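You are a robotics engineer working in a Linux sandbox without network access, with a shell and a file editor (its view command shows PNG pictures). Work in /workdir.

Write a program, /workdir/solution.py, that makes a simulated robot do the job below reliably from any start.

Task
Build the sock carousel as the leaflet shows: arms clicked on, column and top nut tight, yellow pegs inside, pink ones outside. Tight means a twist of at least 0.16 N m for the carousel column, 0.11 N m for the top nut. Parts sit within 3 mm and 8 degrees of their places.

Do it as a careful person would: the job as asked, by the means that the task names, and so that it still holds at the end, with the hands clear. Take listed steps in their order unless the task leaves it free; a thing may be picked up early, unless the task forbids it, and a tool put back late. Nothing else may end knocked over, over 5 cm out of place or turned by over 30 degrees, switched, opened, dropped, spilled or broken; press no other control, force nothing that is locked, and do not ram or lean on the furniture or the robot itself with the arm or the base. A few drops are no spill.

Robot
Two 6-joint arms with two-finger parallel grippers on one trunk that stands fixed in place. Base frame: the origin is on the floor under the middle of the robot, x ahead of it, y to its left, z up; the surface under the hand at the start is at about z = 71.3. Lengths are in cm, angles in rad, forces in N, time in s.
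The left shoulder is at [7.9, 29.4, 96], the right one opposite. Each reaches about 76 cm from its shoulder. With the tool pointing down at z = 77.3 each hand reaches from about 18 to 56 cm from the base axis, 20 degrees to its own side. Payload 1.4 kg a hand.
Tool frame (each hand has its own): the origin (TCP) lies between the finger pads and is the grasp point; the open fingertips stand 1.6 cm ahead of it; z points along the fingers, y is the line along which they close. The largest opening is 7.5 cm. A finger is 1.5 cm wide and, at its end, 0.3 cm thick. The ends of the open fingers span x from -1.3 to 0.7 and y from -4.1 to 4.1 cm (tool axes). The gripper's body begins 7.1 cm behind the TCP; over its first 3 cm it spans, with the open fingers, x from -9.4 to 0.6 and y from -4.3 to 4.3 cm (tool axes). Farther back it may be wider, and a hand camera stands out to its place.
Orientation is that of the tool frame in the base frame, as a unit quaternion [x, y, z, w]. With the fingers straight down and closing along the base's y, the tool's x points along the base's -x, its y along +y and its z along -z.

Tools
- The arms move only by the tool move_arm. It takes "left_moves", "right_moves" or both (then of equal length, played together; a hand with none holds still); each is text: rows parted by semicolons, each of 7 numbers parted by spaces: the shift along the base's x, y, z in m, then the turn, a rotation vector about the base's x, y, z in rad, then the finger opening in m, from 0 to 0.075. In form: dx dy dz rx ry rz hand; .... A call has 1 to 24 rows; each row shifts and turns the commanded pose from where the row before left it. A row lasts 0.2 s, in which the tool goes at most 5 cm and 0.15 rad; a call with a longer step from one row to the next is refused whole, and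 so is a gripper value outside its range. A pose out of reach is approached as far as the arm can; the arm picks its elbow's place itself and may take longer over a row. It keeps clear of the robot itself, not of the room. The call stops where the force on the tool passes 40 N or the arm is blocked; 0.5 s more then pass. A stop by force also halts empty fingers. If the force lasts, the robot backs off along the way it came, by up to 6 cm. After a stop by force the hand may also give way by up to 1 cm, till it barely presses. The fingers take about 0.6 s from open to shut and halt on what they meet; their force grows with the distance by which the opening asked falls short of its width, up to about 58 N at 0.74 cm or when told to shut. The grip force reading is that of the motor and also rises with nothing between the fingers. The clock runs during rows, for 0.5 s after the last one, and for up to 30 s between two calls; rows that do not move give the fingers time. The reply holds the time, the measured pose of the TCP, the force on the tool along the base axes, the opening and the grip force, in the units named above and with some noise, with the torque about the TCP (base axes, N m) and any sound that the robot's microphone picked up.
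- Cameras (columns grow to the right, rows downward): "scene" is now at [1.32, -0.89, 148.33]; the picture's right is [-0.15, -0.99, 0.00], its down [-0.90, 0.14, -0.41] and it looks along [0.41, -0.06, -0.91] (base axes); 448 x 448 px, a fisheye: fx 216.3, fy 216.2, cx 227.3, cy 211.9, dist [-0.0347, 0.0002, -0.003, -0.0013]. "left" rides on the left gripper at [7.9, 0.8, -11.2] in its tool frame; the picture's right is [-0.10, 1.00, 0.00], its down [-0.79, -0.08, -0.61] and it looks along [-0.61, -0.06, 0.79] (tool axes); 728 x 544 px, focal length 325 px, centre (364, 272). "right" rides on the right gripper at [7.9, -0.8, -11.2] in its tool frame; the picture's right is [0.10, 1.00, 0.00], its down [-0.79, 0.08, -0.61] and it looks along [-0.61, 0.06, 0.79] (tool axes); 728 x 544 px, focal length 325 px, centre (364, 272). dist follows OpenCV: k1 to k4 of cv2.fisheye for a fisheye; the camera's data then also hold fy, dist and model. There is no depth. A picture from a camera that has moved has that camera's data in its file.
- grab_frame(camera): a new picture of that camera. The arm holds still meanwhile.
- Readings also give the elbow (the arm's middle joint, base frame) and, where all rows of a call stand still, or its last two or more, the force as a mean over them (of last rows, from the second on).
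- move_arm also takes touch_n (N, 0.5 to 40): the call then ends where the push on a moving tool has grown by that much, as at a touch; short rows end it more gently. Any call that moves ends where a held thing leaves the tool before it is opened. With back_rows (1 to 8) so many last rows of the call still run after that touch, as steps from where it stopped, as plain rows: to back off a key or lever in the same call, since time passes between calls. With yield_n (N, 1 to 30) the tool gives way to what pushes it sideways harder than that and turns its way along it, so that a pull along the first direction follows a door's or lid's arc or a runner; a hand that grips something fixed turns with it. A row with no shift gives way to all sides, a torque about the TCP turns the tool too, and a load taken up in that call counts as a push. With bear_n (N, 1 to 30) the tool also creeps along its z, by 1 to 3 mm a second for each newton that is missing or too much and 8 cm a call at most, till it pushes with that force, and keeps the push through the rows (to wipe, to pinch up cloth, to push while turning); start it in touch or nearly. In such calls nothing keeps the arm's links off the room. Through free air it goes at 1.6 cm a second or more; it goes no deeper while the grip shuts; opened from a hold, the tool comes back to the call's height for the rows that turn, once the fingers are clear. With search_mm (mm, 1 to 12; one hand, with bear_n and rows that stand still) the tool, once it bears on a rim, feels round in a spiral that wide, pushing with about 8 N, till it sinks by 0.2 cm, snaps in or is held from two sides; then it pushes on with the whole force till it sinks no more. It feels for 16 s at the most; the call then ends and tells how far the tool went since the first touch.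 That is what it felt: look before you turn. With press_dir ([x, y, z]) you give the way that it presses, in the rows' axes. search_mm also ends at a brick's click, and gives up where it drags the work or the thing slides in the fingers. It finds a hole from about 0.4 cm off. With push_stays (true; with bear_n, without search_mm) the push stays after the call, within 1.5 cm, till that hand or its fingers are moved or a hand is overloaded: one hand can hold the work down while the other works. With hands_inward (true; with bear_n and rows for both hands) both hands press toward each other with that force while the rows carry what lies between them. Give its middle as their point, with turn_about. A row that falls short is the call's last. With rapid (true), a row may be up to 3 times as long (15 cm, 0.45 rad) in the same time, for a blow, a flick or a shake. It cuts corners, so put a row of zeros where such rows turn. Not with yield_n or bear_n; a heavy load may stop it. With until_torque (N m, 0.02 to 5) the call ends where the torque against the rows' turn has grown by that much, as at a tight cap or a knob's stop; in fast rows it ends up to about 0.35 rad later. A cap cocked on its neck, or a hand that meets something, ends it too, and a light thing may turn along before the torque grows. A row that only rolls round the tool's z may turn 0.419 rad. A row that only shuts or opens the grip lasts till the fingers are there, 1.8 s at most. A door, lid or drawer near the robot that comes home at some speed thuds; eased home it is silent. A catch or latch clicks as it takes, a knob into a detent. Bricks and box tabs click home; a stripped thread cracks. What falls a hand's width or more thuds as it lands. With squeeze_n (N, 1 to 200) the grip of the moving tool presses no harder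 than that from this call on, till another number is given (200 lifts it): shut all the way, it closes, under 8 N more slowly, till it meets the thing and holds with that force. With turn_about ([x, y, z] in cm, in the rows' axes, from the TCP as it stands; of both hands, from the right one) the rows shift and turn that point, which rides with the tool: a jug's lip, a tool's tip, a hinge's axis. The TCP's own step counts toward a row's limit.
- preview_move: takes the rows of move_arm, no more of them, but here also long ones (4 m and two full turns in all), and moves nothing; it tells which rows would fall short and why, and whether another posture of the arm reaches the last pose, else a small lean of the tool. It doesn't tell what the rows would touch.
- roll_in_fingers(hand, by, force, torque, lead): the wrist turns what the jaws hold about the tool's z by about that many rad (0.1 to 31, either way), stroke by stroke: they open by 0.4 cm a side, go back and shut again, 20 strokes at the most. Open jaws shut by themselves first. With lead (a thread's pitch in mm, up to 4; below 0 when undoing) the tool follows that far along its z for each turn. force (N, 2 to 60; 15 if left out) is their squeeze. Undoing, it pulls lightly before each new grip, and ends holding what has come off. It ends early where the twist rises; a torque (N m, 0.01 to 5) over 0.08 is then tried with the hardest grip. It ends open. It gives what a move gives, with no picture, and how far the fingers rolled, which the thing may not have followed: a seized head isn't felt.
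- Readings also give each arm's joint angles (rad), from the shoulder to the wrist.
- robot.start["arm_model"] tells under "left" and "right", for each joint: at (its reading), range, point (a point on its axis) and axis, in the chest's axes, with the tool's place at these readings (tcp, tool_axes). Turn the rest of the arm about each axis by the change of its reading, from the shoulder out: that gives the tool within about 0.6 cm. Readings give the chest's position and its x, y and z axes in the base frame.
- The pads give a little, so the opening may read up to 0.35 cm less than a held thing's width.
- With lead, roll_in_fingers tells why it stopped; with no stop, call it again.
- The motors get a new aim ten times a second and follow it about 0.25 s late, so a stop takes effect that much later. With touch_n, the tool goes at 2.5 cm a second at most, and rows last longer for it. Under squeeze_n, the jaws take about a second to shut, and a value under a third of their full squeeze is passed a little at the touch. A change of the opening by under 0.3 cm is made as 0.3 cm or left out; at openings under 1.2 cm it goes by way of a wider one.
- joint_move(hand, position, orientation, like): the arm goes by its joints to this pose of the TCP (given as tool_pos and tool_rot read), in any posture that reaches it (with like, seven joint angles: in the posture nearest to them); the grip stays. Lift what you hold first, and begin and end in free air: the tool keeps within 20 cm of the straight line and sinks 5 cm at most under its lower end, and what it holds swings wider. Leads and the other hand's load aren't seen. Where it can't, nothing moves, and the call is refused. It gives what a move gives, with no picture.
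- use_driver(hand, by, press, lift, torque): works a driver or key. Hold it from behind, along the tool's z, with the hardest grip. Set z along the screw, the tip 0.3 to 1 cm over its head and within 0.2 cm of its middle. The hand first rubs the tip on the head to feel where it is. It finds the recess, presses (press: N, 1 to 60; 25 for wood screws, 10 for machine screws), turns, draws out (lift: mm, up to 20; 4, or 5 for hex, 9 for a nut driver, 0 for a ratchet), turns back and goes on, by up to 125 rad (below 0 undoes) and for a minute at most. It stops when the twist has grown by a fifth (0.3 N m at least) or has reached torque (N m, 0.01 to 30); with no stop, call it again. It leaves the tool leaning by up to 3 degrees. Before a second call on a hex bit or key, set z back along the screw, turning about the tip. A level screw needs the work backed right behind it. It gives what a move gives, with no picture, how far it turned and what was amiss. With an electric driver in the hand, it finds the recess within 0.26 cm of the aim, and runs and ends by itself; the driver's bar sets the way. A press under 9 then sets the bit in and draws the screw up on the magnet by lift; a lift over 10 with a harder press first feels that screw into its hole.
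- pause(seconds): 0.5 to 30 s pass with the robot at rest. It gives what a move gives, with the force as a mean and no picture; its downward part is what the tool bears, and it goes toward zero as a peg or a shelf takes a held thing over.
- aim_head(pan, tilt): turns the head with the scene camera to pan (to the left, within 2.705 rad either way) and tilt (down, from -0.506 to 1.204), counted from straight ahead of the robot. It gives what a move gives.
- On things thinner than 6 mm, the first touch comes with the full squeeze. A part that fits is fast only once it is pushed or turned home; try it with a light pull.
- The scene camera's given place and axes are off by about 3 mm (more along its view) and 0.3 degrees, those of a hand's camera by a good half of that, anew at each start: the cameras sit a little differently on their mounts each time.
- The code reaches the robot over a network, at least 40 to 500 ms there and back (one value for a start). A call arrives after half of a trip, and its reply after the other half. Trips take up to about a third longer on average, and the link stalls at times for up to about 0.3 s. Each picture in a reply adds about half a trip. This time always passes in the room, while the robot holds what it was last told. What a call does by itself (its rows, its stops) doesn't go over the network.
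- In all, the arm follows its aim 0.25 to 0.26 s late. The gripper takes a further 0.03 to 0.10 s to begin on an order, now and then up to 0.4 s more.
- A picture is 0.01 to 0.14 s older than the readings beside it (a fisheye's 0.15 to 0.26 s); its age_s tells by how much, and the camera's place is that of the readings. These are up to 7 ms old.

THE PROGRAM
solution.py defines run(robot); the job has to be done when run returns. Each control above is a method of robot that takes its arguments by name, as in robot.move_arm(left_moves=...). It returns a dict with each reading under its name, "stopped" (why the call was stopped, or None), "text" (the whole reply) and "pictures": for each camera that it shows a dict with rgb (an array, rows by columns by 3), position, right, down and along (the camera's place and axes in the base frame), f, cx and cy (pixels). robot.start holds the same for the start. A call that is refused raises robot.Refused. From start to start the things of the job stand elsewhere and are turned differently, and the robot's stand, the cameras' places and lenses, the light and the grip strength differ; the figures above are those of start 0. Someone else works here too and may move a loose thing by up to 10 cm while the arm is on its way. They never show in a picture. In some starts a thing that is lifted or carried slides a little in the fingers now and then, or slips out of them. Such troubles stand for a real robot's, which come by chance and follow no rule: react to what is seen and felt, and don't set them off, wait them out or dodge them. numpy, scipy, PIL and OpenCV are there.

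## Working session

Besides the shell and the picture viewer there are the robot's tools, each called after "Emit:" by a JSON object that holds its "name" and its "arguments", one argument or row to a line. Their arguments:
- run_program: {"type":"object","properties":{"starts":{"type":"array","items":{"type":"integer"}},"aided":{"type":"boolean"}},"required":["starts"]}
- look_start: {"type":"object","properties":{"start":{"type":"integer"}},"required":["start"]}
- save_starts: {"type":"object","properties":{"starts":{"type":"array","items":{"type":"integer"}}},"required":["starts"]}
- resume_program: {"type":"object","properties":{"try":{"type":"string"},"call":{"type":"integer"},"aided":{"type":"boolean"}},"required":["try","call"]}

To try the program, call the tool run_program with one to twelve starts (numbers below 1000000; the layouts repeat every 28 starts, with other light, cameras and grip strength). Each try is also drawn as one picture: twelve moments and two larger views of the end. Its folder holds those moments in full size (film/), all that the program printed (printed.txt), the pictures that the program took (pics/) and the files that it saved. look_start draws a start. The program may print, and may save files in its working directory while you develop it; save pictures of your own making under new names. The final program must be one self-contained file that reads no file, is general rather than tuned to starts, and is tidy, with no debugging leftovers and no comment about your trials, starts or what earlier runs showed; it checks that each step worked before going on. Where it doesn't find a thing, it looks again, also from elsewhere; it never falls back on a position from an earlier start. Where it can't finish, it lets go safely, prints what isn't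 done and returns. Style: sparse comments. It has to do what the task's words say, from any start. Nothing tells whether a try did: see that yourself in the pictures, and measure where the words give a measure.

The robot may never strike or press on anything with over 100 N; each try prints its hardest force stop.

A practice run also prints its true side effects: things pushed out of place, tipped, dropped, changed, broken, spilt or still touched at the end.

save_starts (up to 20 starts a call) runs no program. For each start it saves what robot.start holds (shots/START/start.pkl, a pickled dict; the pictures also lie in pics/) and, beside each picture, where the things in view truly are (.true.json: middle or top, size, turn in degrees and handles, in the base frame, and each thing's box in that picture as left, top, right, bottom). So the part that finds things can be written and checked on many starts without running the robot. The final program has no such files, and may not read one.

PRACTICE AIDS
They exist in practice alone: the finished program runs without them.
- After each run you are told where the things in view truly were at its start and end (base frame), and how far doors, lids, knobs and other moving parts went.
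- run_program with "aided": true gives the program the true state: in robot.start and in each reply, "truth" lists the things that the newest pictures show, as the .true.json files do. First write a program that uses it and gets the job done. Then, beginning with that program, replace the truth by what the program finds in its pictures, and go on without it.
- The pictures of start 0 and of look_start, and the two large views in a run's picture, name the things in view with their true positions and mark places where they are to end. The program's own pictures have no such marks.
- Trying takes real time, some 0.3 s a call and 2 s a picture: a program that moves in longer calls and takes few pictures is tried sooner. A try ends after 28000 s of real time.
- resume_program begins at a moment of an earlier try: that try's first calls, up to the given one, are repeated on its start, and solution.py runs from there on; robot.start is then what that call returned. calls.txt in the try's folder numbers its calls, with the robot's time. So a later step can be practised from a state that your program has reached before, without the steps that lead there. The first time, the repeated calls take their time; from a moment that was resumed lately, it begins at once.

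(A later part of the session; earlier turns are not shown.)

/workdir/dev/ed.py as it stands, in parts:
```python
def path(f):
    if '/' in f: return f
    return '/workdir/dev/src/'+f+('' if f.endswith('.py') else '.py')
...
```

Emit:
{"name": "run_program", "arguments": {
  "starts": [84,85,86,87,88,89,90,91,92,93,94,95]
}}

```text
start 84: the program ran to its end; ended at 1848 s after 1105 calls; force stops 0; side effects: none; picture: runs/071_start84/film.png
truly, at the start (base frame, cm): weighted carousel foot middle [32.7, 24.5, 75.8], turned -36.0 degrees; carousel hub middle [74.6, 6.7, 75.1], turned 25.0 degrees; carousel arm middle [37.4, -1.4, 74.5], turned -51.0 degrees; carousel arm middle [27.2, 6.5, 74.5], turned 29.0 degrees; carousel arm middle [39.1, 6.8, 74.5], turned -41.0 degrees; carousel arm middle [48.4, 8.9, 74.5], turned 126.0 degrees; yellow sock peg middle [67.0, -0.1, 76.6], turned -161.0 degrees; yellow sock peg middle [54.3, -17.0, 76.6], turned 150.0 degrees; yellow sock peg middle [40.2, 12.0, 76.6], turned 37.0 degrees; yellow sock peg middle [59.5, -10.0, 76.6], turned 171.0 degrees; pink sock peg middle [46.7, 18.0, 76.6], turned -21.0 degrees; pink sock peg middle [59.4, -15.4, 76.6], turned -81.0 degrees; pink sock peg middle [41.8, -13.4, 76.6], turned -169.0 degrees; pink sock peg middle [29.6, 0.2, 76.6], turned 124.0 degrees; carousel column middle [55.8, 14.1, 75.6], turned -61.0 degrees; top nut middle [63.5, 6.6, 75.0], turned 138.0 degrees
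truly, at the end (base frame, cm): weighted carousel foot middle [32.7, 24.5, 75.8], turned -36.0 degrees; carousel hub middle [32.7, 24.5, 85.8], turned 54.0 degrees; carousel arm middle [37.5, 21.0, 86.4], turned -36.0 degrees; carousel arm middle [27.9, 28.1, 86.4], turned 143.0 degrees; carousel arm middle [36.2, 29.3, 86.4], turned 54.0 degrees; carousel arm middle [29.2, 19.6, 86.4], turned -125.0 degrees; yellow sock peg middle [27.9, 28.0, 85.6], turned 144.0 degrees; yellow sock peg middle [37.5, 21.0, 85.6], turned -36.0 degrees; yellow sock peg middle [36.2, 29.3, 85.6], turned 54.0 degrees; yellow sock peg middle [29.2, 19.7, 85.6], turned -125.0 degrees; pink sock peg middle [24.9, 30.3, 85.6], turned -37.0 degrees; pink sock peg middle [38.3, 32.3, 85.6], turned -126.0 degrees; pink sock peg middle [27.1, 16.7, 85.6], turned -126.0 degrees; pink sock peg middle [40.5, 18.9, 85.6], turned 143.0 degrees; carousel column middle [32.7, 24.5, 82.1], turned 149.0 degrees; top nut middle [32.7, 24.5, 88.0], turned 124.0 degrees
Trying again: the yellow peg is not where it was
Trying again: the yellow peg does not follow the fingertips
Trying again: the yellow peg does not follow the fingertips
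Trying again: the yellow peg does not follow the fingertips
Trying again: the yellow peg does not follow the fingertips
Trying again: the yellow peg does not follow the fingertips
Trying again: the yellow peg does not follow the fingertips
Trying again: the yellow peg does not follow the fingertips
Trying again: the yellow peg does not follow the fingertips
Trying again: the yellow peg does not follow the fingertips
Trying again: the yellow peg does not follow the fingertips
Trying again: the yellow peg does not follow the fingertips
The carousel is built.

start 85: the program ran to its end; ended at 1316 s after 775 calls; force stops 0; side effects: none; picture: runs/071_start85/film.png
truly, at the start (base frame, cm): weighted carousel foot middle [37.8, 6.1, 75.8], turned -91.0 degrees; carousel hub middle [48.3, -24.1, 75.1], turned -125.0 degrees; carousel arm middle [23.7, -17.2, 74.5], turned -106.0 degrees; carousel arm middle [30.4, -15.8, 74.5], turned -90.0 degrees; carousel arm middle [36.0, -13.1, 74.5], turned -89.0 degrees; carousel arm middle [46.2, -9.7, 74.5], turned -100.0 degrees; yellow sock peg middle [44.6, -32.5, 76.6], turned 139.0 degrees; yellow sock peg middle [20.9, -27.7, 76.6], turned 162.0 degrees; yellow sock peg middle [41.3, -15.9, 76.6], turned 88.0 degrees; yellow sock peg middle [38.8, -22.3, 76.6], turned 23.0 degrees; pink sock peg middle [32.1, -8.1, 76.6], turned 170.0 degrees; pink sock peg middle [24.1, -41.3, 76.6], turned -158.0 degrees; pink sock peg middle [41.5, -10.3, 76.6], turned 174.0 degrees; pink sock peg middle [47.9, -37.4, 76.6], turned -103.0 degrees; carousel column middle [26.3, -3.3, 75.6], turned -171.0 degrees; top nut middle [63.9, -34.8, 75.0], turned -179.0 degrees
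truly, at the end (base frame, cm): weighted carousel foot middle [37.8, 6.1, 75.8], turned -91.0 degrees; carousel hub middle [37.8, 6.1, 85.8], turned -95.0 degrees; carousel arm middle [37.1, 0.2, 86.4], turned -97.0 degrees; carousel arm middle [38.3, 12.1, 86.4], turned 85.0 degrees; carousel arm middle [31.8, 6.7, 86.4], turned 174.0 degrees; carousel arm middle [43.7, 5.5, 86.4], turned -5.0 degrees; yellow sock peg middle [38.3, 12.1, 85.6], turned -95.0 degrees; yellow sock peg middle [43.7, 5.5, 85.6], turned 173.0 degrees; yellow sock peg middle [31.9, 6.7, 85.6], turned -7.0 degrees; yellow sock peg middle [37.1, 0.2, 85.6], turned 82.0 degrees; pink sock peg middle [47.4, 5.2, 85.6], turned 171.0 degrees; pink sock peg middle [28.2, 7.1, 85.6], turned 174.0 degrees; pink sock peg middle [36.6, -3.4, 85.6], turned -98.0 degrees; pink sock peg middle [38.6, 15.7, 85.6], turned -94.0 degrees; carousel column middle [37.8, 6.1, 82.1], turned 99.0 degrees; top nut middle [37.8, 6.1, 88.0], turned -160.0 degrees
Trying again: the right arm was stopped: stopped in row 18 (right hand): the held thing left the tool; the commanded pose is now the measured one
Trying again: the hub is not where it was
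Trying again: the hub is not where it was
Trying again: the yellow peg is not held as it should be
Trying again: the pink peg is not where it was
The carousel is built.

start 86: the program ran to its end; ended at 1620 s after 971 calls; force stops 0; side effects: none; picture: runs/071_start86/film.png
truly, at the start (base frame, cm): weighted carousel foot middle [28.6, 16.6, 75.8], turned -42.0 degrees; carousel hub middle [68.2, -13.9, 75.1], turned 139.0 degrees; carousel arm middle [33.2, -7.7, 74.5], turned 118.0 degrees; carousel arm middle [38.7, -3.7, 74.5], turned 114.0 degrees; carousel arm middle [43.9, 0.0, 74.5], turned -42.0 degrees; carousel arm middle [44.2, 5.4, 74.5], turned -43.0 degrees; yellow sock peg middle [39.6, -12.7, 76.6], turned 122.0 degrees; yellow sock peg middle [52.8, 4.4, 76.6], turned 142.0 degrees; yellow sock peg middle [60.3, -16.3, 76.6], turned -68.0 degrees; yellow sock peg middle [56.6, -20.5, 76.6], turned 108.0 degrees; pink sock peg middle [46.9, -22.4, 76.6], turned -145.0 degrees; pink sock peg middle [55.9, 1.8, 76.6], turned -89.0 degrees; pink sock peg middle [62.7, -22.4, 76.6], turned 139.0 degrees; pink sock peg middle [58.4, -25.0, 76.6], turned -119.0 degrees; carousel column middle [43.2, 19.7, 75.6], turned -53.0 degrees; top nut middle [66.2, -1.9, 75.0], turned 133.0 degrees
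truly, at the end (base frame, cm): weighted carousel foot middle [28.5, 16.4, 75.8], turned -41.0 degrees; carousel hub middle [28.5, 16.4, 85.8], turned -163.0 degrees; carousel arm middle [34.3, 18.1, 86.4], turned 17.0 degrees; carousel arm middle [26.8, 22.1, 86.4], turned 107.0 degrees; carousel arm middle [22.8, 14.6, 86.4], turned -163.0 degrees; carousel arm middle [30.3, 10.7, 86.4], turned -72.0 degrees; yellow sock peg middle [34.3, 18.1, 85.6], turned -163.0 degrees; yellow sock peg middle [30.3, 10.7, 85.6], turned 108.0 degrees; yellow sock peg middle [26.8, 22.1, 85.6], turned 109.0 degrees; yellow sock peg middle [22.9, 14.6, 85.6], turned -162.0 degrees; pink sock peg middle [31.4, 7.2, 85.6], turned -74.0 degrees; pink sock peg middle [37.8, 19.1, 85.6], turned 17.0 degrees; pink sock peg middle [25.7, 25.6, 85.7], turned -72.0 degrees; pink sock peg middle [19.3, 13.5, 85.6], turned -162.0 degrees; carousel column middle [28.5, 16.4, 82.1], turned 78.0 degrees; top nut middle [28.5, 16.4, 88.0], turned 123.0 degrees
Trying again: the arm is not held properly
Trying again: the arm does not click
Trying again: the arm is not where it was
Trying again: the arm is not where it was
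The carousel is built.

start 87: the program ran to its end; ended at 1249 s after 833 calls; force stops 0; side effects: none; picture: runs/071_start87/film.png
truly, at the start (base frame, cm): weighted carousel foot middle [37.8, -7.3, 75.8], turned -91.0 degrees; carousel hub middle [48.7, -39.9, 75.1], turned -78.0 degrees; carousel arm middle [25.4, -28.1, 74.5], turned 110.0 degrees; carousel arm middle [32.2, -57.6, 74.5], turned -91.0 degrees; carousel arm middle [31.1, -29.3, 74.5], turned 85.0 degrees; carousel arm middle [38.1, -24.1, 74.5], turned -109.0 degrees; yellow sock peg middle [31.2, -17.4, 76.6], turned 65.0 degrees; yellow sock peg middle [45.9, -47.3, 76.6], turned -33.0 degrees; yellow sock peg middle [49.2, -9.0, 76.6], turned 147.0 degrees; yellow sock peg middle [37.0, -33.6, 76.6], turned -3.0 degrees; pink sock peg middle [23.5, -10.8, 76.6], turned -46.0 degrees; pink sock peg middle [25.7, -36.5, 76.6], turned -15.0 degrees; pink sock peg middle [39.5, -57.9, 76.6], turned -105.0 degrees; pink sock peg middle [29.4, -37.3, 76.6], turned 99.0 degrees; carousel column middle [46.5, -23.1, 75.6], turned -70.0 degrees; top nut middle [56.3, -51.8, 75.0], turned 84.0 degrees
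truly, at the end (base frame, cm): weighted carousel foot middle [37.7, -7.3, 75.8], turned -91.0 degrees; carousel hub middle [37.7, -7.3, 85.8], turned -50.0 degrees; carousel arm middle [41.6, -11.8, 86.4], turned -49.0 degrees; carousel arm middle [42.3, -3.5, 86.4], turned 40.0 degrees; carousel arm middle [34.0, -2.6, 86.4], turned 127.0 degrees; carousel arm middle [33.1, -11.0, 86.4], turned -141.0 degrees; yellow sock peg middle [33.1, -11.0, 85.6], turned 38.0 degrees; yellow sock peg middle [41.6, -11.8, 85.6], turned -50.0 degrees; yellow sock peg middle [34.1, -2.6, 85.6], turned -54.0 degrees; yellow sock peg middle [42.3, -3.5, 85.6], turned 39.0 degrees; pink sock peg middle [30.2, -13.3, 85.6], turned 37.0 degrees; pink sock peg middle [31.8, 0.3, 85.6], turned 126.0 degrees; pink sock peg middle [45.1, -1.1, 85.6], turned 40.0 degrees; pink sock peg middle [44.0, -14.6, 85.6], turned 131.0 degrees; carousel column middle [37.7, -7.3, 82.1], turned -102.0 degrees; top nut middle [37.7, -7.3, 88.0], turned 144.0 degrees
The carousel is built.

start 88: the program ran to its end; ended at 1220 s after 817 calls; force stops 0; side effects: none; picture: runs/071_start88/film.png
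truly, at the start (base frame, cm): weighted carousel foot middle [28.9, 16.9, 75.8], turned -47.0 degrees; carousel hub middle [48.3, 14.9, 75.1], turned -132.0 degrees; carousel arm middle [32.4, -6.7, 74.5], turned -34.0 degrees; carousel arm middle [35.3, -0.9, 74.5], turned -47.0 degrees; carousel arm middle [40.3, 0.6, 74.5], turned -38.0 degrees; carousel arm middle [70.5, -4.1, 74.5], turned -6.0 degrees; yellow sock peg middle [61.8, -24.1, 76.6], turned -107.0 degrees; yellow sock peg middle [25.9, -0.1, 76.6], turned -67.0 degrees; yellow sock peg middle [64.0, 0.8, 76.6], turned 13.0 degrees; yellow sock peg middle [43.1, -7.5, 76.6], turned 120.0 degrees; pink sock peg middle [58.8, -28.0, 76.6], turned -64.0 degrees; pink sock peg middle [45.0, -21.1, 76.6], turned 169.0 degrees; pink sock peg middle [48.2, 2.1, 76.6], turned 155.0 degrees; carousel column middle [42.1, 22.9, 75.6], turned 93.0 degrees; top nut middle [59.5, 4.4, 75.0], turned 139.0 degrees; crank grip middle [20.5, 33.9, 75.7], turned 135.0 degrees
truly, at the end (base frame, cm): weighted carousel foot middle [29.0, 17.0, 75.8], turned -48.0 degrees; carousel arm middle [23.5, 19.4, 86.4], turned 157.0 degrees; carousel arm middle [31.3, 22.6, 86.4], turned 68.0 degrees; carousel arm middle [26.6, 11.6, 86.4], turned -115.0 degrees; carousel arm middle [34.5, 14.8, 86.4], turned -22.0 degrees; yellow sock peg middle [31.3, 22.5, 85.6], turned 68.0 degrees; yellow sock peg middle [23.5, 19.4, 85.6], turned 157.0 degrees; yellow sock peg middle [34.5, 14.8, 85.6], turned -21.0 degrees; yellow sock peg middle [26.6, 11.6, 85.6], turned 65.0 degrees; pink sock peg middle [37.9, 13.4, 85.6], turned 158.0 degrees; pink sock peg middle [32.7, 25.9, 85.6], turned 69.0 degrees; pink sock peg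 middle [20.1, 20.8, 85.6], turned -25.0 degrees; carousel column middle [29.0, 17.0, 82.1], turned 62.0 degrees; top nut middle [29.0, 17.0, 88.0], turned 146.0 degrees; spacer sleeve middle [23.3, 49.5, 76.3], turned -45.0 degrees; winch leaflet middle [21.8, 67.1, 88.7], turned -45.0 degrees
The carousel is built.

start 89: the program ran to its end; ended at 1261 s after 744 calls; force stops 0; side effects: none; picture: runs/071_start89/film.png
truly, at the start (base frame, cm): weighted carousel foot middle [36.6, -19.8, 75.8], turned -96.0 degrees; carousel hub middle [59.6, -64.4, 75.1], turned -165.0 degrees; carousel arm middle [31.3, -39.8, 74.5], turned -65.0 degrees; carousel arm middle [48.0, -36.4, 74.5], turned -64.0 degrees; carousel arm middle [29.2, -30.2, 74.5], turned -180.0 degrees; carousel arm middle [46.1, -63.2, 74.5], turned 173.0 degrees; yellow sock peg middle [37.3, -41.3, 76.6], turned -155.0 degrees; yellow sock peg middle [26.1, -63.5, 76.6], turned 58.0 degrees; yellow sock peg middle [38.6, -45.0, 76.6], turned -23.0 degrees; pink sock peg middle [20.9, -25.9, 76.6], turned 104.0 degrees; pink sock peg middle [29.9, -47.4, 76.6], turned 41.0 degrees; pink sock peg middle [24.6, -17.4, 76.6], turned 63.0 degrees; pink sock peg middle [22.5, -40.8, 76.6], turned -130.0 degrees; carousel column middle [50.7, -17.6, 75.6], turned 73.0 degrees; top nut middle [48.3, -56.6, 75.0], turned 82.0 degrees; crank arm middle [36.5, 3.3, 75.4], turned -90.0 degrees
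truly, at the end (base frame, cm): weighted carousel foot middle [36.6, -19.8, 75.8], turned -96.0 degrees; carousel hub middle [36.6, -19.8, 85.8], turned -141.0 degrees; carousel arm middle [41.3, -16.1, 86.4], turned 38.0 degrees; carousel arm middle [40.6, -24.3, 86.4], turned -48.0 degrees; carousel arm middle [32.0, -23.7, 86.4], turned -140.0 degrees; carousel arm middle [32.9, -15.2, 86.4], turned 129.0 degrees; yellow sock peg middle [32.9, -15.2, 85.6], turned 129.0 degrees; yellow sock peg middle [32.1, -23.6, 85.6], turned -141.0 degrees; yellow sock peg middle [41.3, -16.1, 85.6], turned -142.0 degrees; yellow sock peg middle [40.6, -24.3, 85.6], turned -49.0 degrees; pink sock peg middle [29.2, -26.0, 85.6], turned -140.0 degrees; pink sock peg middle [44.3, -13.9, 85.6], turned 39.0 degrees; pink sock peg middle [30.6, -12.3, 85.6], turned 129.0 degrees; carousel column middle [36.6, -19.8, 82.1], turned 162.0 degrees; top nut middle [36.6, -19.8, 88.0], turned 135.0 degrees; peg block middle [32.5, -54.5, 75.2], turned -90.0 degrees
Trying again: the pink peg is not where it was
Trying again: the pink peg is not where it was
The carousel is built.

start 90: the program ran to its end; ended at 1506 s after 958 calls; force stops 0; side effects: none; picture: runs/071_start90/film.png
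truly, at the start (base frame, cm): weighted carousel foot middle [25.9, 21.5, 75.8], turned -53.0 degrees; carousel hub middle [54.2, 7.2, 75.1], turned -45.0 degrees; carousel arm middle [32.0, 32.5, 74.5], turned 135.0 degrees; carousel arm middle [30.2, 2.2, 74.5], turned 42.0 degrees; carousel arm middle [48.7, -19.0, 74.5], turned 48.0 degrees; carousel arm middle [37.5, 9.2, 74.5], turned -15.0 degrees; yellow sock peg middle [59.8, 2.7, 76.6], turned 74.0 degrees; yellow sock peg middle [21.2, 6.4, 76.6], turned 102.0 degrees; yellow sock peg middle [45.2, 4.4, 76.6], turned -170.0 degrees; pink sock peg middle [40.5, -3.9, 76.6], turned -137.0 degrees; pink sock peg middle [51.3, 1.9, 76.6], turned 100.0 degrees; pink sock peg middle [33.9, -2.0, 76.6], turned -47.0 degrees; pink sock peg middle [64.0, -5.5, 76.6], turned 145.0 degrees; carousel column middle [45.1, 16.3, 75.6], turned 127.0 degrees; top nut middle [67.8, 3.6, 75.0], turned -68.0 degrees; carousel leaflet middle [55.4, 28.5, 87.3], turned -45.0 degrees
truly, at the end (base frame, cm): weighted carousel foot middle [26.9, 22.2, 75.8], turned -53.0 degrees; carousel hub middle [27.0, 22.2, 85.8], turned -70.0 degrees; carousel arm middle [24.8, 27.8, 86.4], turned 113.0 degrees; carousel arm middle [21.4, 20.2, 86.4], turned -160.0 degrees; carousel arm middle [32.6, 24.2, 86.4], turned 19.0 degrees; carousel arm middle [28.9, 16.6, 86.4], turned -71.0 degrees; yellow sock peg middle [32.6, 24.2, 85.7], turned 19.0 degrees; yellow sock peg middle [21.4, 20.2, 85.6], turned 19.0 degrees; yellow sock peg middle [24.8, 27.7, 85.6], turned 113.0 degrees; yellow sock peg middle [28.9, 16.6, 85.6], turned 109.0 degrees; pink sock peg middle [18.0, 18.9, 85.6], turned -160.0 degrees; pink sock peg middle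 [30.2, 13.1, 85.6], turned -72.0 degrees; pink sock peg middle [23.4, 31.1, 85.6], turned -66.0 degrees; carousel column middle [26.9, 22.2, 82.1], turned -79.0 degrees; top nut middle [26.9, 22.2, 88.0], turned -122.0 degrees; spacer sleeve middle [19.8, 53.0, 76.3], turned -45.0 degrees
Trying again: the left arm was stopped: stopped in row 5 (left hand): the held thing left the tool; the commanded pose is now the measured one
Trying again: the arm is not where it was
The carousel is built.

start 91: the program ran to its end; ended at 2684 s after 1467 calls; force stops 0; side effects: cr pink3 on the floor; picture: runs/071_start91/film.png
truly, at the start (base frame, cm): weighted carousel foot middle [36.9, 9.7, 75.8], turned -64.0 degrees; carousel hub middle [59.1, 3.0, 75.1], turned -53.0 degrees; carousel arm middle [36.1, -6.7, 74.5], turned -49.0 degrees; carousel arm middle [33.6, -9.8, 74.5], turned 137.0 degrees; carousel arm middle [44.3, -5.6, 74.5], turned -48.0 degrees; carousel arm middle [50.7, -2.9, 74.5], turned -40.0 degrees; yellow sock peg middle [47.4, -14.7, 76.0], turned 51.0 degrees; yellow sock peg middle [53.1, -24.0, 76.6], turned -145.0 degrees; yellow sock peg middle [62.9, -6.0, 76.6], turned 48.0 degrees; yellow sock peg middle [41.3, -14.1, 76.6], turned -18.0 degrees; pink sock peg middle [56.7, 9.3, 76.6], turned -54.0 degrees; pink sock peg middle [64.1, -24.3, 76.6], turned 108.0 degrees; pink sock peg middle [48.1, -25.2, 76.6], turned -1.0 degrees; pink sock peg middle [18.8, 6.9, 76.6], turned -45.0 degrees; carousel column middle [50.2, 15.6, 75.6], turned 94.0 degrees; top nut middle [72.0, -8.5, 75.0], turned 165.0 degrees
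truly, at the end (base frame, cm): weighted carousel foot middle [36.9, 9.7, 75.8], turned -65.0 degrees; carousel arm middle [41.0, 5.4, 86.4], turned -46.0 degrees; carousel arm middle [32.8, 14.0, 86.4], turned 134.0 degrees; carousel arm middle [32.6, 5.6, 86.4], turned -136.0 degrees; carousel arm middle [41.3, 13.8, 86.4], turned 43.0 degrees; pink sock peg middle [30.3, 16.7, 85.6], turned -47.0 degrees; carousel column middle [36.9, 9.7, 82.1], turned -180.0 degrees; top nut middle [36.9, 9.7, 88.0], turned 167.0 degrees; winch leaflet middle [25.4, 63.5, 88.7], turned -45.0 degrees; winch plate middle [13.8, 52.0, 77.9], turned -45.0 degrees; thumb nut middle [22.3, 41.4, 74.7], turned 135.0 degrees; spacer sleeve middle [26.9, 46.0, 76.3], turned -45.0 degrees; thumb nut middle [26.4, 37.3, 74.7], turned 135.0 degrees; spacer sleeve middle [30.8, 42.1, 76.3], turned -45.0 degrees; crank grip middle [24.0, 30.4, 75.7], turned 135.0 degrees; thrust bush middle [-0.7, 57.3, 74.4], turned -45.0 degrees
Trying again: the pink peg is not held properly
Trying again: the pink peg is not to be seen
Trying again: the pink peg is not to be seen
Trying again: the pink peg is not to be seen
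Trying again: the pink peg is not to be seen
Trying again: the pink peg is not to be seen
Trying again: the pink peg is not to be seen
Trying again: the pink peg is not to be seen
Trying again: the pink peg is not to be seen
Trying again: the pink peg is not to be seen
Trying again: the pink peg is not to be seen
Trying again: the pink peg is not to be seen
Trying again: the pink peg is not to be seen
Trying again: the pink peg is not to be seen
Trying again: the pink peg is not to be seen
Stopped: too many setbacks. Not done: pink peg (1).

start 92: the program ran to its end; ended at 873 s after 396 calls; force stops 0; side effects: none; picture: runs/071_start92/film.png
truly, at the start (base frame, cm): weighted carousel foot middle [41.0, -8.5, 75.8], turned -105.0 degrees; carousel hub middle [54.4, -37.5, 75.1], turned 36.0 degrees; carousel arm middle [36.8, -55.8, 74.5], turned -95.0 degrees; carousel arm middle [34.6, -30.2, 74.5], turned 87.0 degrees; carousel arm middle [40.1, -33.4, 74.5], turned -76.0 degrees; carousel arm middle [44.9, -30.0, 74.5], turned -92.0 degrees; yellow sock peg middle [31.2, -58.0, 76.6], turned 165.0 degrees; yellow sock peg middle [32.1, -22.3, 76.6], turned 131.0 degrees; yellow sock peg middle [55.7, -54.8, 76.6], turned 125.0 degrees; pink sock peg middle [55.3, -30.0, 76.6], turned -100.0 degrees; pink sock peg middle [29.5, -27.9, 76.6], turned 163.0 degrees; pink sock peg middle [28.2, -35.2, 76.6], turned 62.0 degrees; pink sock peg middle [47.0, -20.4, 76.6], turned 174.0 degrees; carousel column middle [56.0, -20.0, 75.6], turned -90.0 degrees; top nut middle [44.6, -55.0, 75.0], turned -51.0 degrees; peg block middle [37.5, -44.5, 75.2], turned -90.0 degrees
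truly, at the end (base frame, cm): weighted carousel foot middle [41.0, -8.5, 75.8], turned -105.0 degrees; carousel hub middle [54.4, -37.5, 75.1], turned 36.0 degrees; carousel arm middle [36.8, -55.8, 74.5], turned -95.0 degrees; carousel arm middle [34.6, -30.2, 74.5], turned 87.0 degrees; carousel arm middle [40.1, -33.4, 74.5], turned -76.0 degrees; carousel arm middle [44.9, -30.0, 74.5], turned -92.0 degrees; yellow sock peg middle [31.2, -58.0, 76.6], turned 165.0 degrees; yellow sock peg middle [51.2, -21.3, 76.6], turned -145.0 degrees; yellow sock peg middle [55.7, -54.8, 76.6], turned 125.0 degrees; pink sock peg middle [55.3, -30.0, 76.6], turned -100.0 degrees; pink sock peg middle [29.5, -27.9, 76.6], turned 163.0 degrees; pink sock peg middle [28.2, -35.2, 76.6], turned 62.0 degrees; pink sock peg middle [47.0, -20.4, 76.6], turned 174.0 degrees; carousel column middle [58.3, -18.0, 75.6], turned 2.0 degrees; top nut middle [44.6, -55.0, 75.0], turned -51.0 degrees; peg block middle [37.5, -44.5, 75.2], turned -90.0 degrees
Trying again: the column is not where it was
Trying again: the column is not held properly
Trying again: no hand can take hold of the column
Trying again: no hand can take hold of the column
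Trying again: the column is not where it was
Trying again: the column is not to be seen
Trying again: the column is not to be seen
Trying again: the column is not to be seen
Trying again: no hand can take hold of the column
Trying again: the column is not to be seen
Trying again: the column is not to be seen
Trying again: the column is not to be seen
Trying again: the column is not to be seen
Trying again: the column is not to be seen
Stopped: too many setbacks. Not done: column (1), hub (1), arm (4), nut (1), yellow peg (4), pink peg (4), tightening the column, tightening the nut.

start 93: the program ran to its end; ended at 1333 s after 851 calls; force stops 0; side effects: none; picture: runs/071_start93/film.png
truly, at the start (base frame, cm): weighted carousel foot middle [38.4, 6.6, 75.8], turned -110.0 degrees; carousel hub middle [47.4, -26.9, 75.1], turned -98.0 degrees; carousel arm middle [23.8, -11.9, 74.5], turned -73.0 degrees; carousel arm middle [29.3, -12.9, 74.5], turned -93.0 degrees; carousel arm middle [35.2, -17.5, 74.5], turned -100.0 degrees; carousel arm middle [39.9, -15.0, 74.5], turned -92.0 degrees; yellow sock peg middle [49.3, -38.6, 76.6], turned -94.0 degrees; yellow sock peg middle [34.9, -37.9, 76.6], turned -95.0 degrees; yellow sock peg middle [25.4, -19.9, 76.6], turned 44.0 degrees; yellow sock peg middle [23.4, 8.4, 76.6], turned -92.0 degrees; pink sock peg middle [25.8, 1.7, 76.6], turned -21.0 degrees; pink sock peg middle [31.8, -43.0, 76.6], turned -9.0 degrees; pink sock peg middle [32.8, -4.8, 76.6], turned 124.0 degrees; pink sock peg middle [41.5, -39.0, 76.6], turned 180.0 degrees; carousel column middle [48.6, -7.7, 75.6], turned -127.0 degrees; top nut middle [59.0, -40.3, 75.0], turned 29.0 degrees
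truly, at the end (base frame, cm): weighted carousel foot middle [38.3, 6.6, 75.8], turned -110.0 degrees; carousel hub middle [38.4, 6.5, 85.8], turned 118.0 degrees; carousel arm middle [33.0, 3.8, 86.4], turned -153.0 degrees; carousel arm middle [43.6, 9.3, 86.4], turned 28.0 degrees; carousel arm middle [35.6, 11.8, 86.4], turned 117.0 degrees; carousel arm middle [41.2, 1.3, 86.4], turned -62.0 degrees; yellow sock peg middle [43.6, 9.3, 85.6], turned -153.0 degrees; yellow sock peg middle [35.6, 11.8, 85.6], turned 117.0 degrees; yellow sock peg middle [33.1, 3.8, 85.6], turned -152.0 degrees; yellow sock peg middle [41.2, 1.3, 85.6], turned 118.0 degrees; pink sock peg middle [46.9, 11.0, 85.6], turned -153.0 degrees; pink sock peg middle [29.8, 2.2, 85.6], turned 27.0 degrees; pink sock peg middle [33.9, 15.1, 85.6], turned 118.0 degrees; pink sock peg middle [42.9, -1.9, 85.6], turned -62.0 degrees; carousel column middle [38.3, 6.6, 82.1], turned -68.0 degrees; top nut middle [38.3, 6.6, 88.0], turned 96.0 degrees
The carousel is built.

start 94: the program ran to its end; ended at 1391 s after 918 calls; force stops 0; side effects: none; picture: runs/071_start94/film.png
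truly, at the start (base frame, cm): weighted carousel foot middle [39.4, 8.0, 75.8], turned -93.0 degrees; carousel hub middle [46.6, -19.7, 75.1], turned 74.0 degrees; carousel arm middle [28.4, 4.2, 74.5], turned -100.0 degrees; carousel arm middle [20.4, -10.3, 74.5], turned -92.0 degrees; carousel arm middle [28.3, -14.2, 74.5], turned -179.0 degrees; carousel arm middle [39.0, -18.5, 74.5], turned -90.0 degrees; yellow sock peg middle [44.8, -33.7, 76.6], turned -51.0 degrees; yellow sock peg middle [24.9, -19.9, 76.6], turned 56.0 degrees; yellow sock peg middle [49.7, -35.2, 76.6], turned -15.0 degrees; yellow sock peg middle [34.3, -2.8, 76.6], turned -39.0 degrees; pink sock peg middle [33.8, -37.3, 76.6], turned 131.0 degrees; pink sock peg middle [24.7, -5.7, 76.6], turned -107.0 degrees; pink sock peg middle [41.3, -8.4, 76.6], turned 63.0 degrees; carousel column middle [48.1, -7.4, 75.6], turned 98.0 degrees; top nut middle [60.6, -38.9, 75.0], turned 106.0 degrees; peg block middle [32.5, -29.5, 75.2], turned -90.0 degrees
truly, at the end (base frame, cm): weighted carousel foot middle [39.3, 8.0, 75.8], turned -93.0 degrees; carousel hub middle [39.3, 7.9, 85.8], turned -80.0 degrees; carousel arm middle [45.2, 8.9, 86.4], turned 9.0 degrees; carousel arm middle [33.4, 7.0, 86.4], turned -171.0 degrees; carousel arm middle [40.4, 2.0, 86.4], turned -79.0 degrees; carousel arm middle [38.1, 13.8, 86.4], turned 103.0 degrees; yellow sock peg middle [38.1, 13.7, 85.6], turned -79.0 degrees; yellow sock peg middle [40.4, 2.1, 85.6], turned -78.0 degrees; yellow sock peg middle [33.4, 7.0, 85.6], turned -172.0 degrees; yellow sock peg middle [45.2, 8.9, 85.6], turned -171.0 degrees; pink sock peg middle [29.8, 6.5, 85.6], turned 8.0 degrees; pink sock peg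 middle [41.1, -1.5, 85.6], turned -79.0 degrees; pink sock peg middle [48.8, 9.5, 85.6], turned 10.0 degrees; pink sock peg middle [37.3, 17.3, 85.6], turned -78.0 degrees; carousel column middle [39.3, 8.0, 82.1], turned -156.0 degrees; top nut middle [39.3, 8.0, 88.0], turned 149.0 degrees
Trying again: there is nothing to turn
The carousel is built.

start 95: the program ran to its end; ended at 1883 s after 959 calls; force stops 0; side effects: none; picture: runs/071_start95/film.png
truly, at the start (base frame, cm): weighted carousel foot middle [26.4, 16.9, 75.8], turned -35.0 degrees; carousel hub middle [70.5, -4.0, 75.1], turned -40.0 degrees; carousel arm middle [25.4, -1.4, 74.5], turned -43.0 degrees; carousel arm middle [33.6, 1.6, 74.5], turned -31.0 degrees; carousel arm middle [44.6, 6.6, 74.5], turned -47.0 degrees; carousel arm middle [38.8, 23.6, 74.5], turned -33.0 degrees; yellow sock peg middle [40.7, -2.7, 76.6], turned 0.0 degrees; yellow sock peg middle [46.0, -22.4, 76.6], turned 103.0 degrees; yellow sock peg middle [55.0, -11.3, 76.6], turned 58.0 degrees; pink sock peg middle [48.8, -18.0, 76.6], turned 118.0 degrees; pink sock peg middle [61.5, -1.0, 76.6], turned -108.0 degrees; pink sock peg middle [39.1, 14.1, 76.6], turned 63.0 degrees; pink sock peg middle [55.3, -16.2, 76.6], turned 44.0 degrees; carousel column middle [49.6, 14.6, 75.6], turned -11.0 degrees; top nut middle [57.2, 2.9, 75.0], turned -121.0 degrees; carousel leaflet middle [55.4, 28.5, 87.3], turned -45.0 degrees
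truly, at the end (base frame, cm): weighted carousel foot middle [28.3, 16.6, 75.8], turned -35.0 degrees; carousel hub middle [28.3, 16.6, 85.8], turned 125.0 degrees; carousel arm middle [33.2, 20.0, 86.4], turned 35.0 degrees; carousel arm middle [31.8, 11.7, 86.4], turned -54.0 degrees; carousel arm middle [24.9, 21.5, 86.4], turned 125.0 degrees; carousel arm middle [23.3, 13.3, 86.4], turned -147.0 degrees; yellow sock peg middle [33.2, 20.0, 85.6], turned 34.0 degrees; yellow sock peg middle [24.9, 21.5, 85.6], turned -55.0 degrees; yellow sock peg middle [23.3, 13.3, 85.6], turned -143.0 degrees; yellow sock peg middle [31.8, 11.8, 85.6], turned 126.0 degrees; pink sock peg middle [22.8, 24.5, 85.6], turned -53.0 degrees; pink sock peg middle [20.3, 11.3, 85.6], turned -147.0 degrees; pink sock peg middle [36.3, 22.1, 85.6], turned -146.0 degrees; pink sock peg middle [33.9, 8.8, 85.6], turned 126.0 degrees; carousel column middle [28.3, 16.6, 82.1], turned 90.0 degrees; top nut middle [28.3, 16.6, 88.0], turned -105.0 degrees
Trying again: the pink peg is not where it was
The carousel is built.
```

View /workdir/runs/071_start92/film.png

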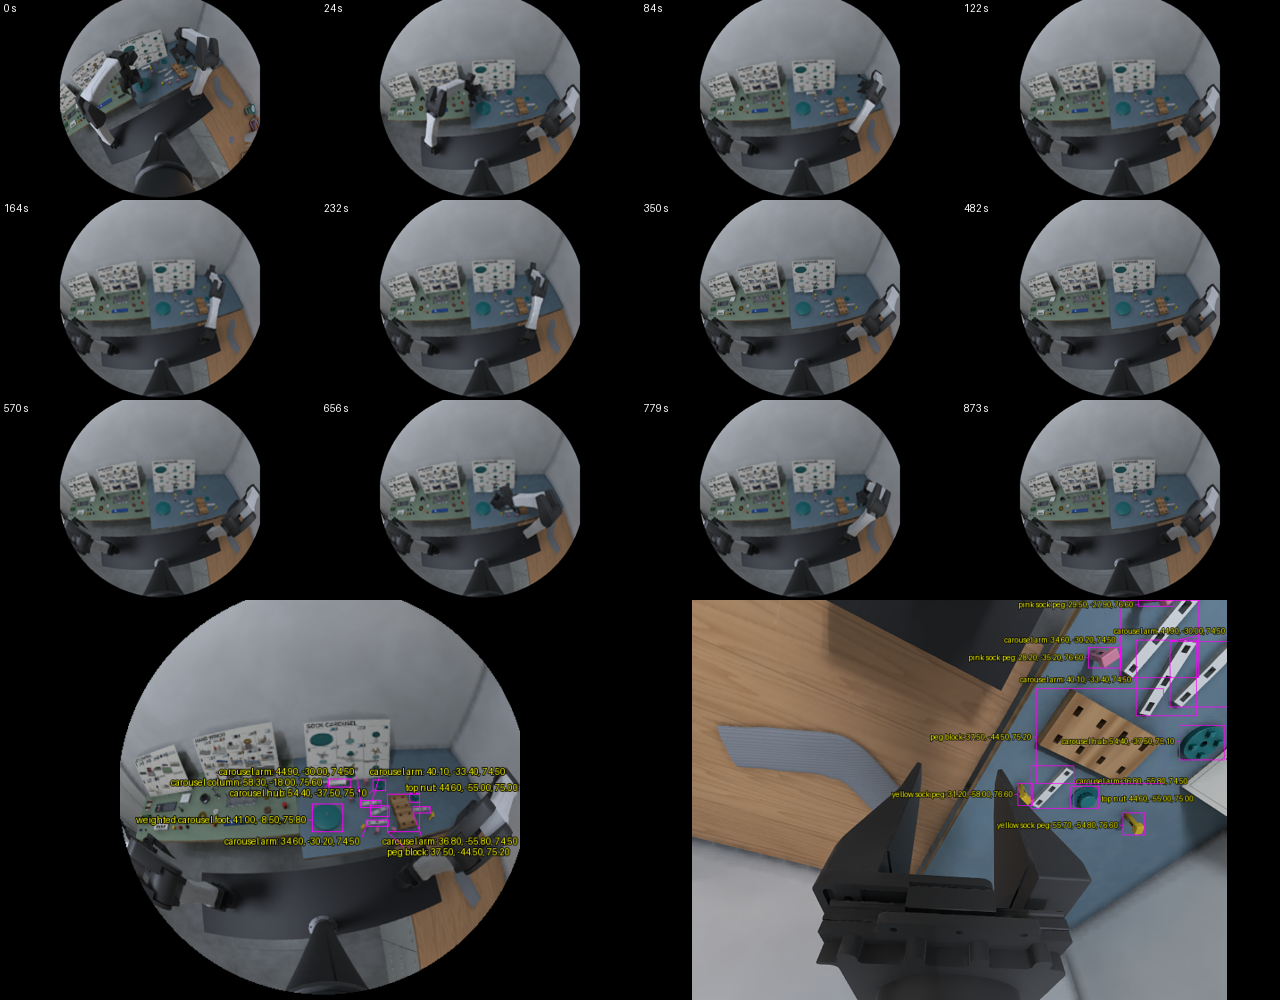

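View /workdir/runs/071_start91/film.png

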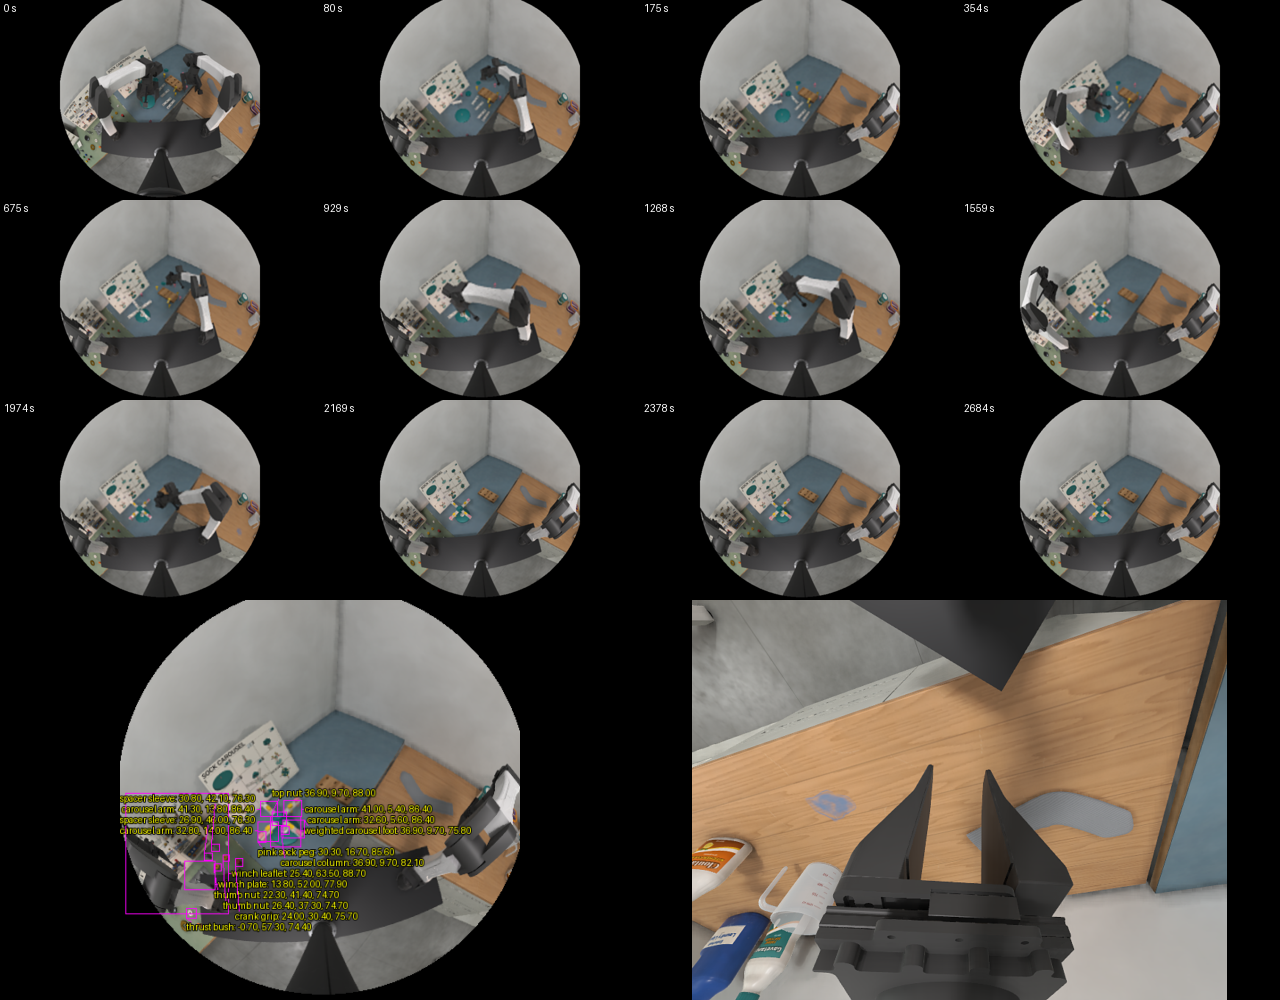

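```bash
cd /workdir; ls runs/071_start92 | head; ls runs/071_start92/pics | wc -l; head -c 1500 runs/071_start92/calls.txt; cat dev/devrun.py | head -150
```

```text
calls.txt
film
film.png
pics
printed.txt
solution.py
318
1 0.8 s joint_move
2 6.2 s move_arm
3 6.9 s joint_move
4 9.9 s move_arm
5 11.2 s aim_head
6 11.3 s grab_frame
7 11.7 s grab_frame
8 18.2 s move_arm
9 21.0 s move_arm
10 21.0 s grab_frame
11 24.4 s move_arm
12 24.5 s grab_frame
13 27.9 s move_arm
14 28.0 s grab_frame
15 31.4 s move_arm
16 31.5 s grab_frame
17 35.7 s move_arm
18 35.7 s grab_frame
19 39.2 s move_arm
20 39.2 s grab_frame
21 45.3 s move_arm
22 47.1 s move_arm
23 47.1 s grab_frame
24 49.8 s move_arm
25 49.8 s grab_frame
26 56.8 s move_arm
27 58.9 s move_arm
28 59.7 s joint_move
29 63.8 s move_arm
30 63.9 s grab_frame
31 67.0 s move_arm
32 67.1 s grab_frame
33 70.5 s move_arm
34 70.5 s grab_frame
35 74.2 s move_arm
36 74.2 s grab_frame
37 77.8 s move_arm
38 77.8 s grab_frame
39 84.0 s move_arm
40 84.0 s grab_frame
41 86.3 s move_arm
42 86.4 s grab_frame
43 89.3 s move_arm
44 89.4 s grab_frame
45 97.0 s move_arm
46 98.5 s move_arm
47 98.6 s grab_frame
48 101.1 s move_arm
49 101.2 s grab_frame
50 103.8 s move_arm
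51 103.9 s grab_frame
52 106.6 s move_arm
53 106.6 s grab_frame
54 108.1 s move_arm
55 109.5 s move_arm
56 110.4 s move_arm
57 112.5 s move_arm
58 113.9 s move_arm
59 115.9 s move_arm
60 115.9 s grab_frame
61 117.0 s joint_move
62 122.4 s move_arm
63 122.5 s grab_frame
64 125.2 s joint_move
65 129.2 s move_arm
66 129.2 s grab_frame
67 133.3 s move_arm
68 133.4 s grab_frame
69 137.6 s move_arm
70 137.7 s grab_frame
71 151.8 s move_arm
72 151.9 s grab_frame
73 154.6 s joint_move
74 158.6 s move_arm
75 158.7 s gimport pickle,time,sys,io,traceback
np.set_printoptions(precision=2,suppress=True,linewidth=200)
class Logged:
    def __init__(s,robot,base=0):
        s._r=robot; s.start=robot.start; s.Refused=robot.Refused; s.log=[]; s.n=base; s.truth=robot.start.get('truth')
    def __getattr__(s,name):
        def f(**kw):
            try: r=getattr(s._r,name)(**kw)
            except s.Refused as e:
                s.n+=1; s.log.append(dict(kind=name,kw=kw,refused=str(e),n=s.n)); raise
            s.n+=1; s.truth=r.get('truth',s.truth); d=dict(r)
            if d.get('pictures'): d['pictures']={c:dict(p,rgb=cv2.imencode('.png',p['rgb'])[1]) for c,p in d['pictures'].items()}
            s.log.append(dict(kind=name,kw=kw,r=d,n=s.n)); return r
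        return f
    def save(s):
        b=pickle.dumps(dict(start=s.start,log=s.log))
        for i in range(0,len(b),35000000): open('log.pkl.%02d'%(i//35000000),'wb').write(b[i:i+35000000])
def _registry():
    g=globals(); reg={'kind%d'%i:k for i,k in enumerate(KINDS)}
    reg.update({'cls'+n:v for n,v in g.items() if isinstance(v,type) and v.__module__==Hand.__module__})
    return reg
def dump_state(obj,name):
    reg={id(v):k for k,v in _registry().items()}
    class P(pickle.Pickler):
        def persistent_id(s,o):
            if isinstance(o,Logged): return 'robot'
            if isinstance(o,(Picture,Heights)): return 'none'
            return reg.get(id(o))
    P(open(name,'wb')).dump(obj)
def load_state(name,robot):
    reg=_registry(); reg['robot']=robot; reg['none']=None
    class U(pickle.Unpickler):
        def persistent_load(s,k): return reg[k]
    return U(open(name,'rb')).load()
def true_things(robot,word): return [t for t in robot.truth or [] if word in t['name']]
```

```bash
cd /workdir && ls runs/071_start92/pics | grep png | sed -n 18,60p | tr '\n' ' '; cat > dev/pics.py <<'EOF'
import sys,glob,cv2,numpy as np,os
run,start=sys.argv[1].split('.'); a,b=int(sys.argv[2]),int(sys.argv[3]); cols=int(sys.argv[4]) if len(sys.argv)>4 else 4; sc=float(sys.argv[5]) if len(sys.argv)>5 else 0.55
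fs=[f for f in sorted(glob.glob('/workdir/runs/%03d_start%s/pics/*.png'%(int(run),start)),key=lambda f:int(os.path.basename(f).split('_')[0])) if a<=int(os.path.basename(f).split('_')[0])<=b]
ims=[]
for f in fs:
    im=cv2.resize(cv2.imread(f),(int(728*sc),int(544*sc)),interpolation=cv2.INTER_AREA); cv2.putText(im,os.path.basename(f)[:-4],(4,16),0,0.55,(0,255,255),2); ims.append(im)
while len(ims)%cols: ims.append(0*ims[0])
cv2.imwrite('/workdir/dev/a.png',np.vstack([np.hstack(ims[i:i+cols]) for i in range(0,len(ims),cols)]))
EOF
python3 dev/pics.py 71.92 20 43 4 0.5
```

```text
049_right.png 052_right.png 054_right.png 057_right.png 061_right.png 063_right.png 066_right.png 068_right.png 077_right.png 081_scene.png 085_right.png 087_right.png 090_right.png 093_scene.png 096_right.png 099_right.png 102_right.png 105_right.png 107_right.png 110_right.png 112_right.png 114_right.png 120_left.png 124_scene.png 127_right.png 130_right.png 132_right.png 138_left.png 143_right.png 146_right.png 149_right.png 151_scene.png 155_left.png 161_right.png 163_right.png 165_right.png 168_right.png 170_right.png 172_right.png 178_left.png 183_right.png 185_right.png 188_right.png 
```

View /workdir/dev/a.png

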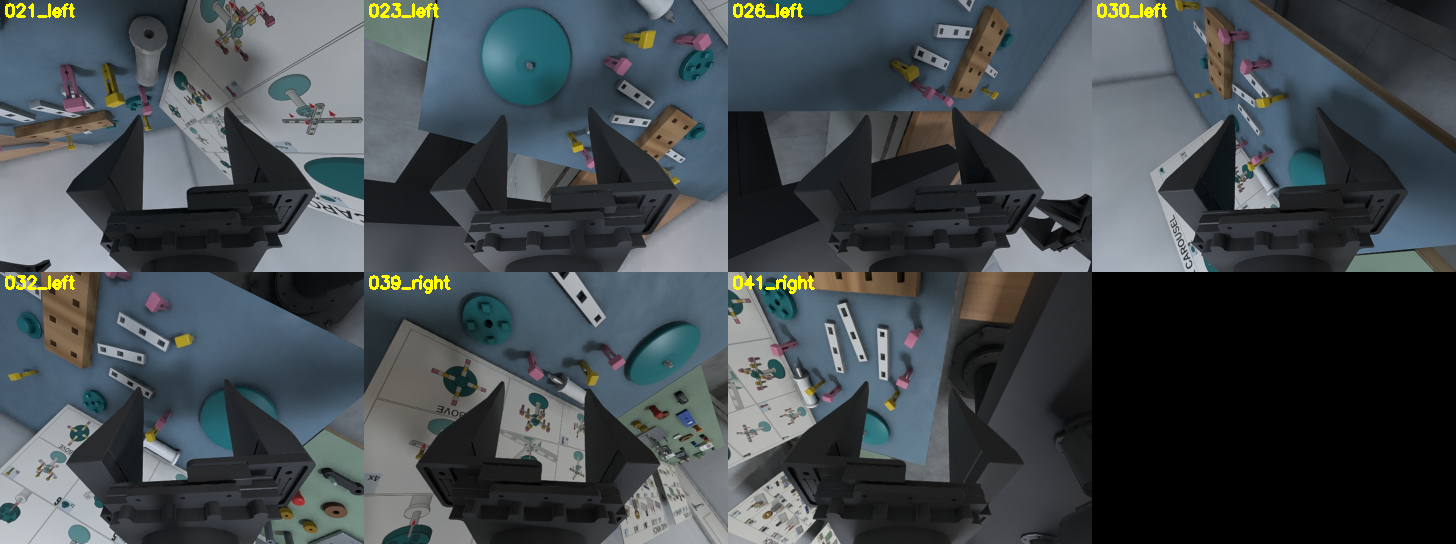

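```bash
cd /workdir && ls runs/071_start92/pics | grep png | sed -n 61,90p | tr '\n' ' '; python3 dev/pics.py 71.92 183 250 4 0.5
```

```text
190_right.png 192_scene.png 195_right.png 197_right.png 199_right.png 202_right.png 204_right.png 206_right.png 208_right.png 211_right.png 214_right.png 216_right.png 218_right.png 220_right.png 222_scene.png 225_right.png 228_right.png 230_right.png 233_right.png 235_right.png 237_right.png 239_right.png 241_right.png 243_right.png 246_right.png 250_left.png 255_right.png 257_scene.png 260_right.png 265_left.png 
```

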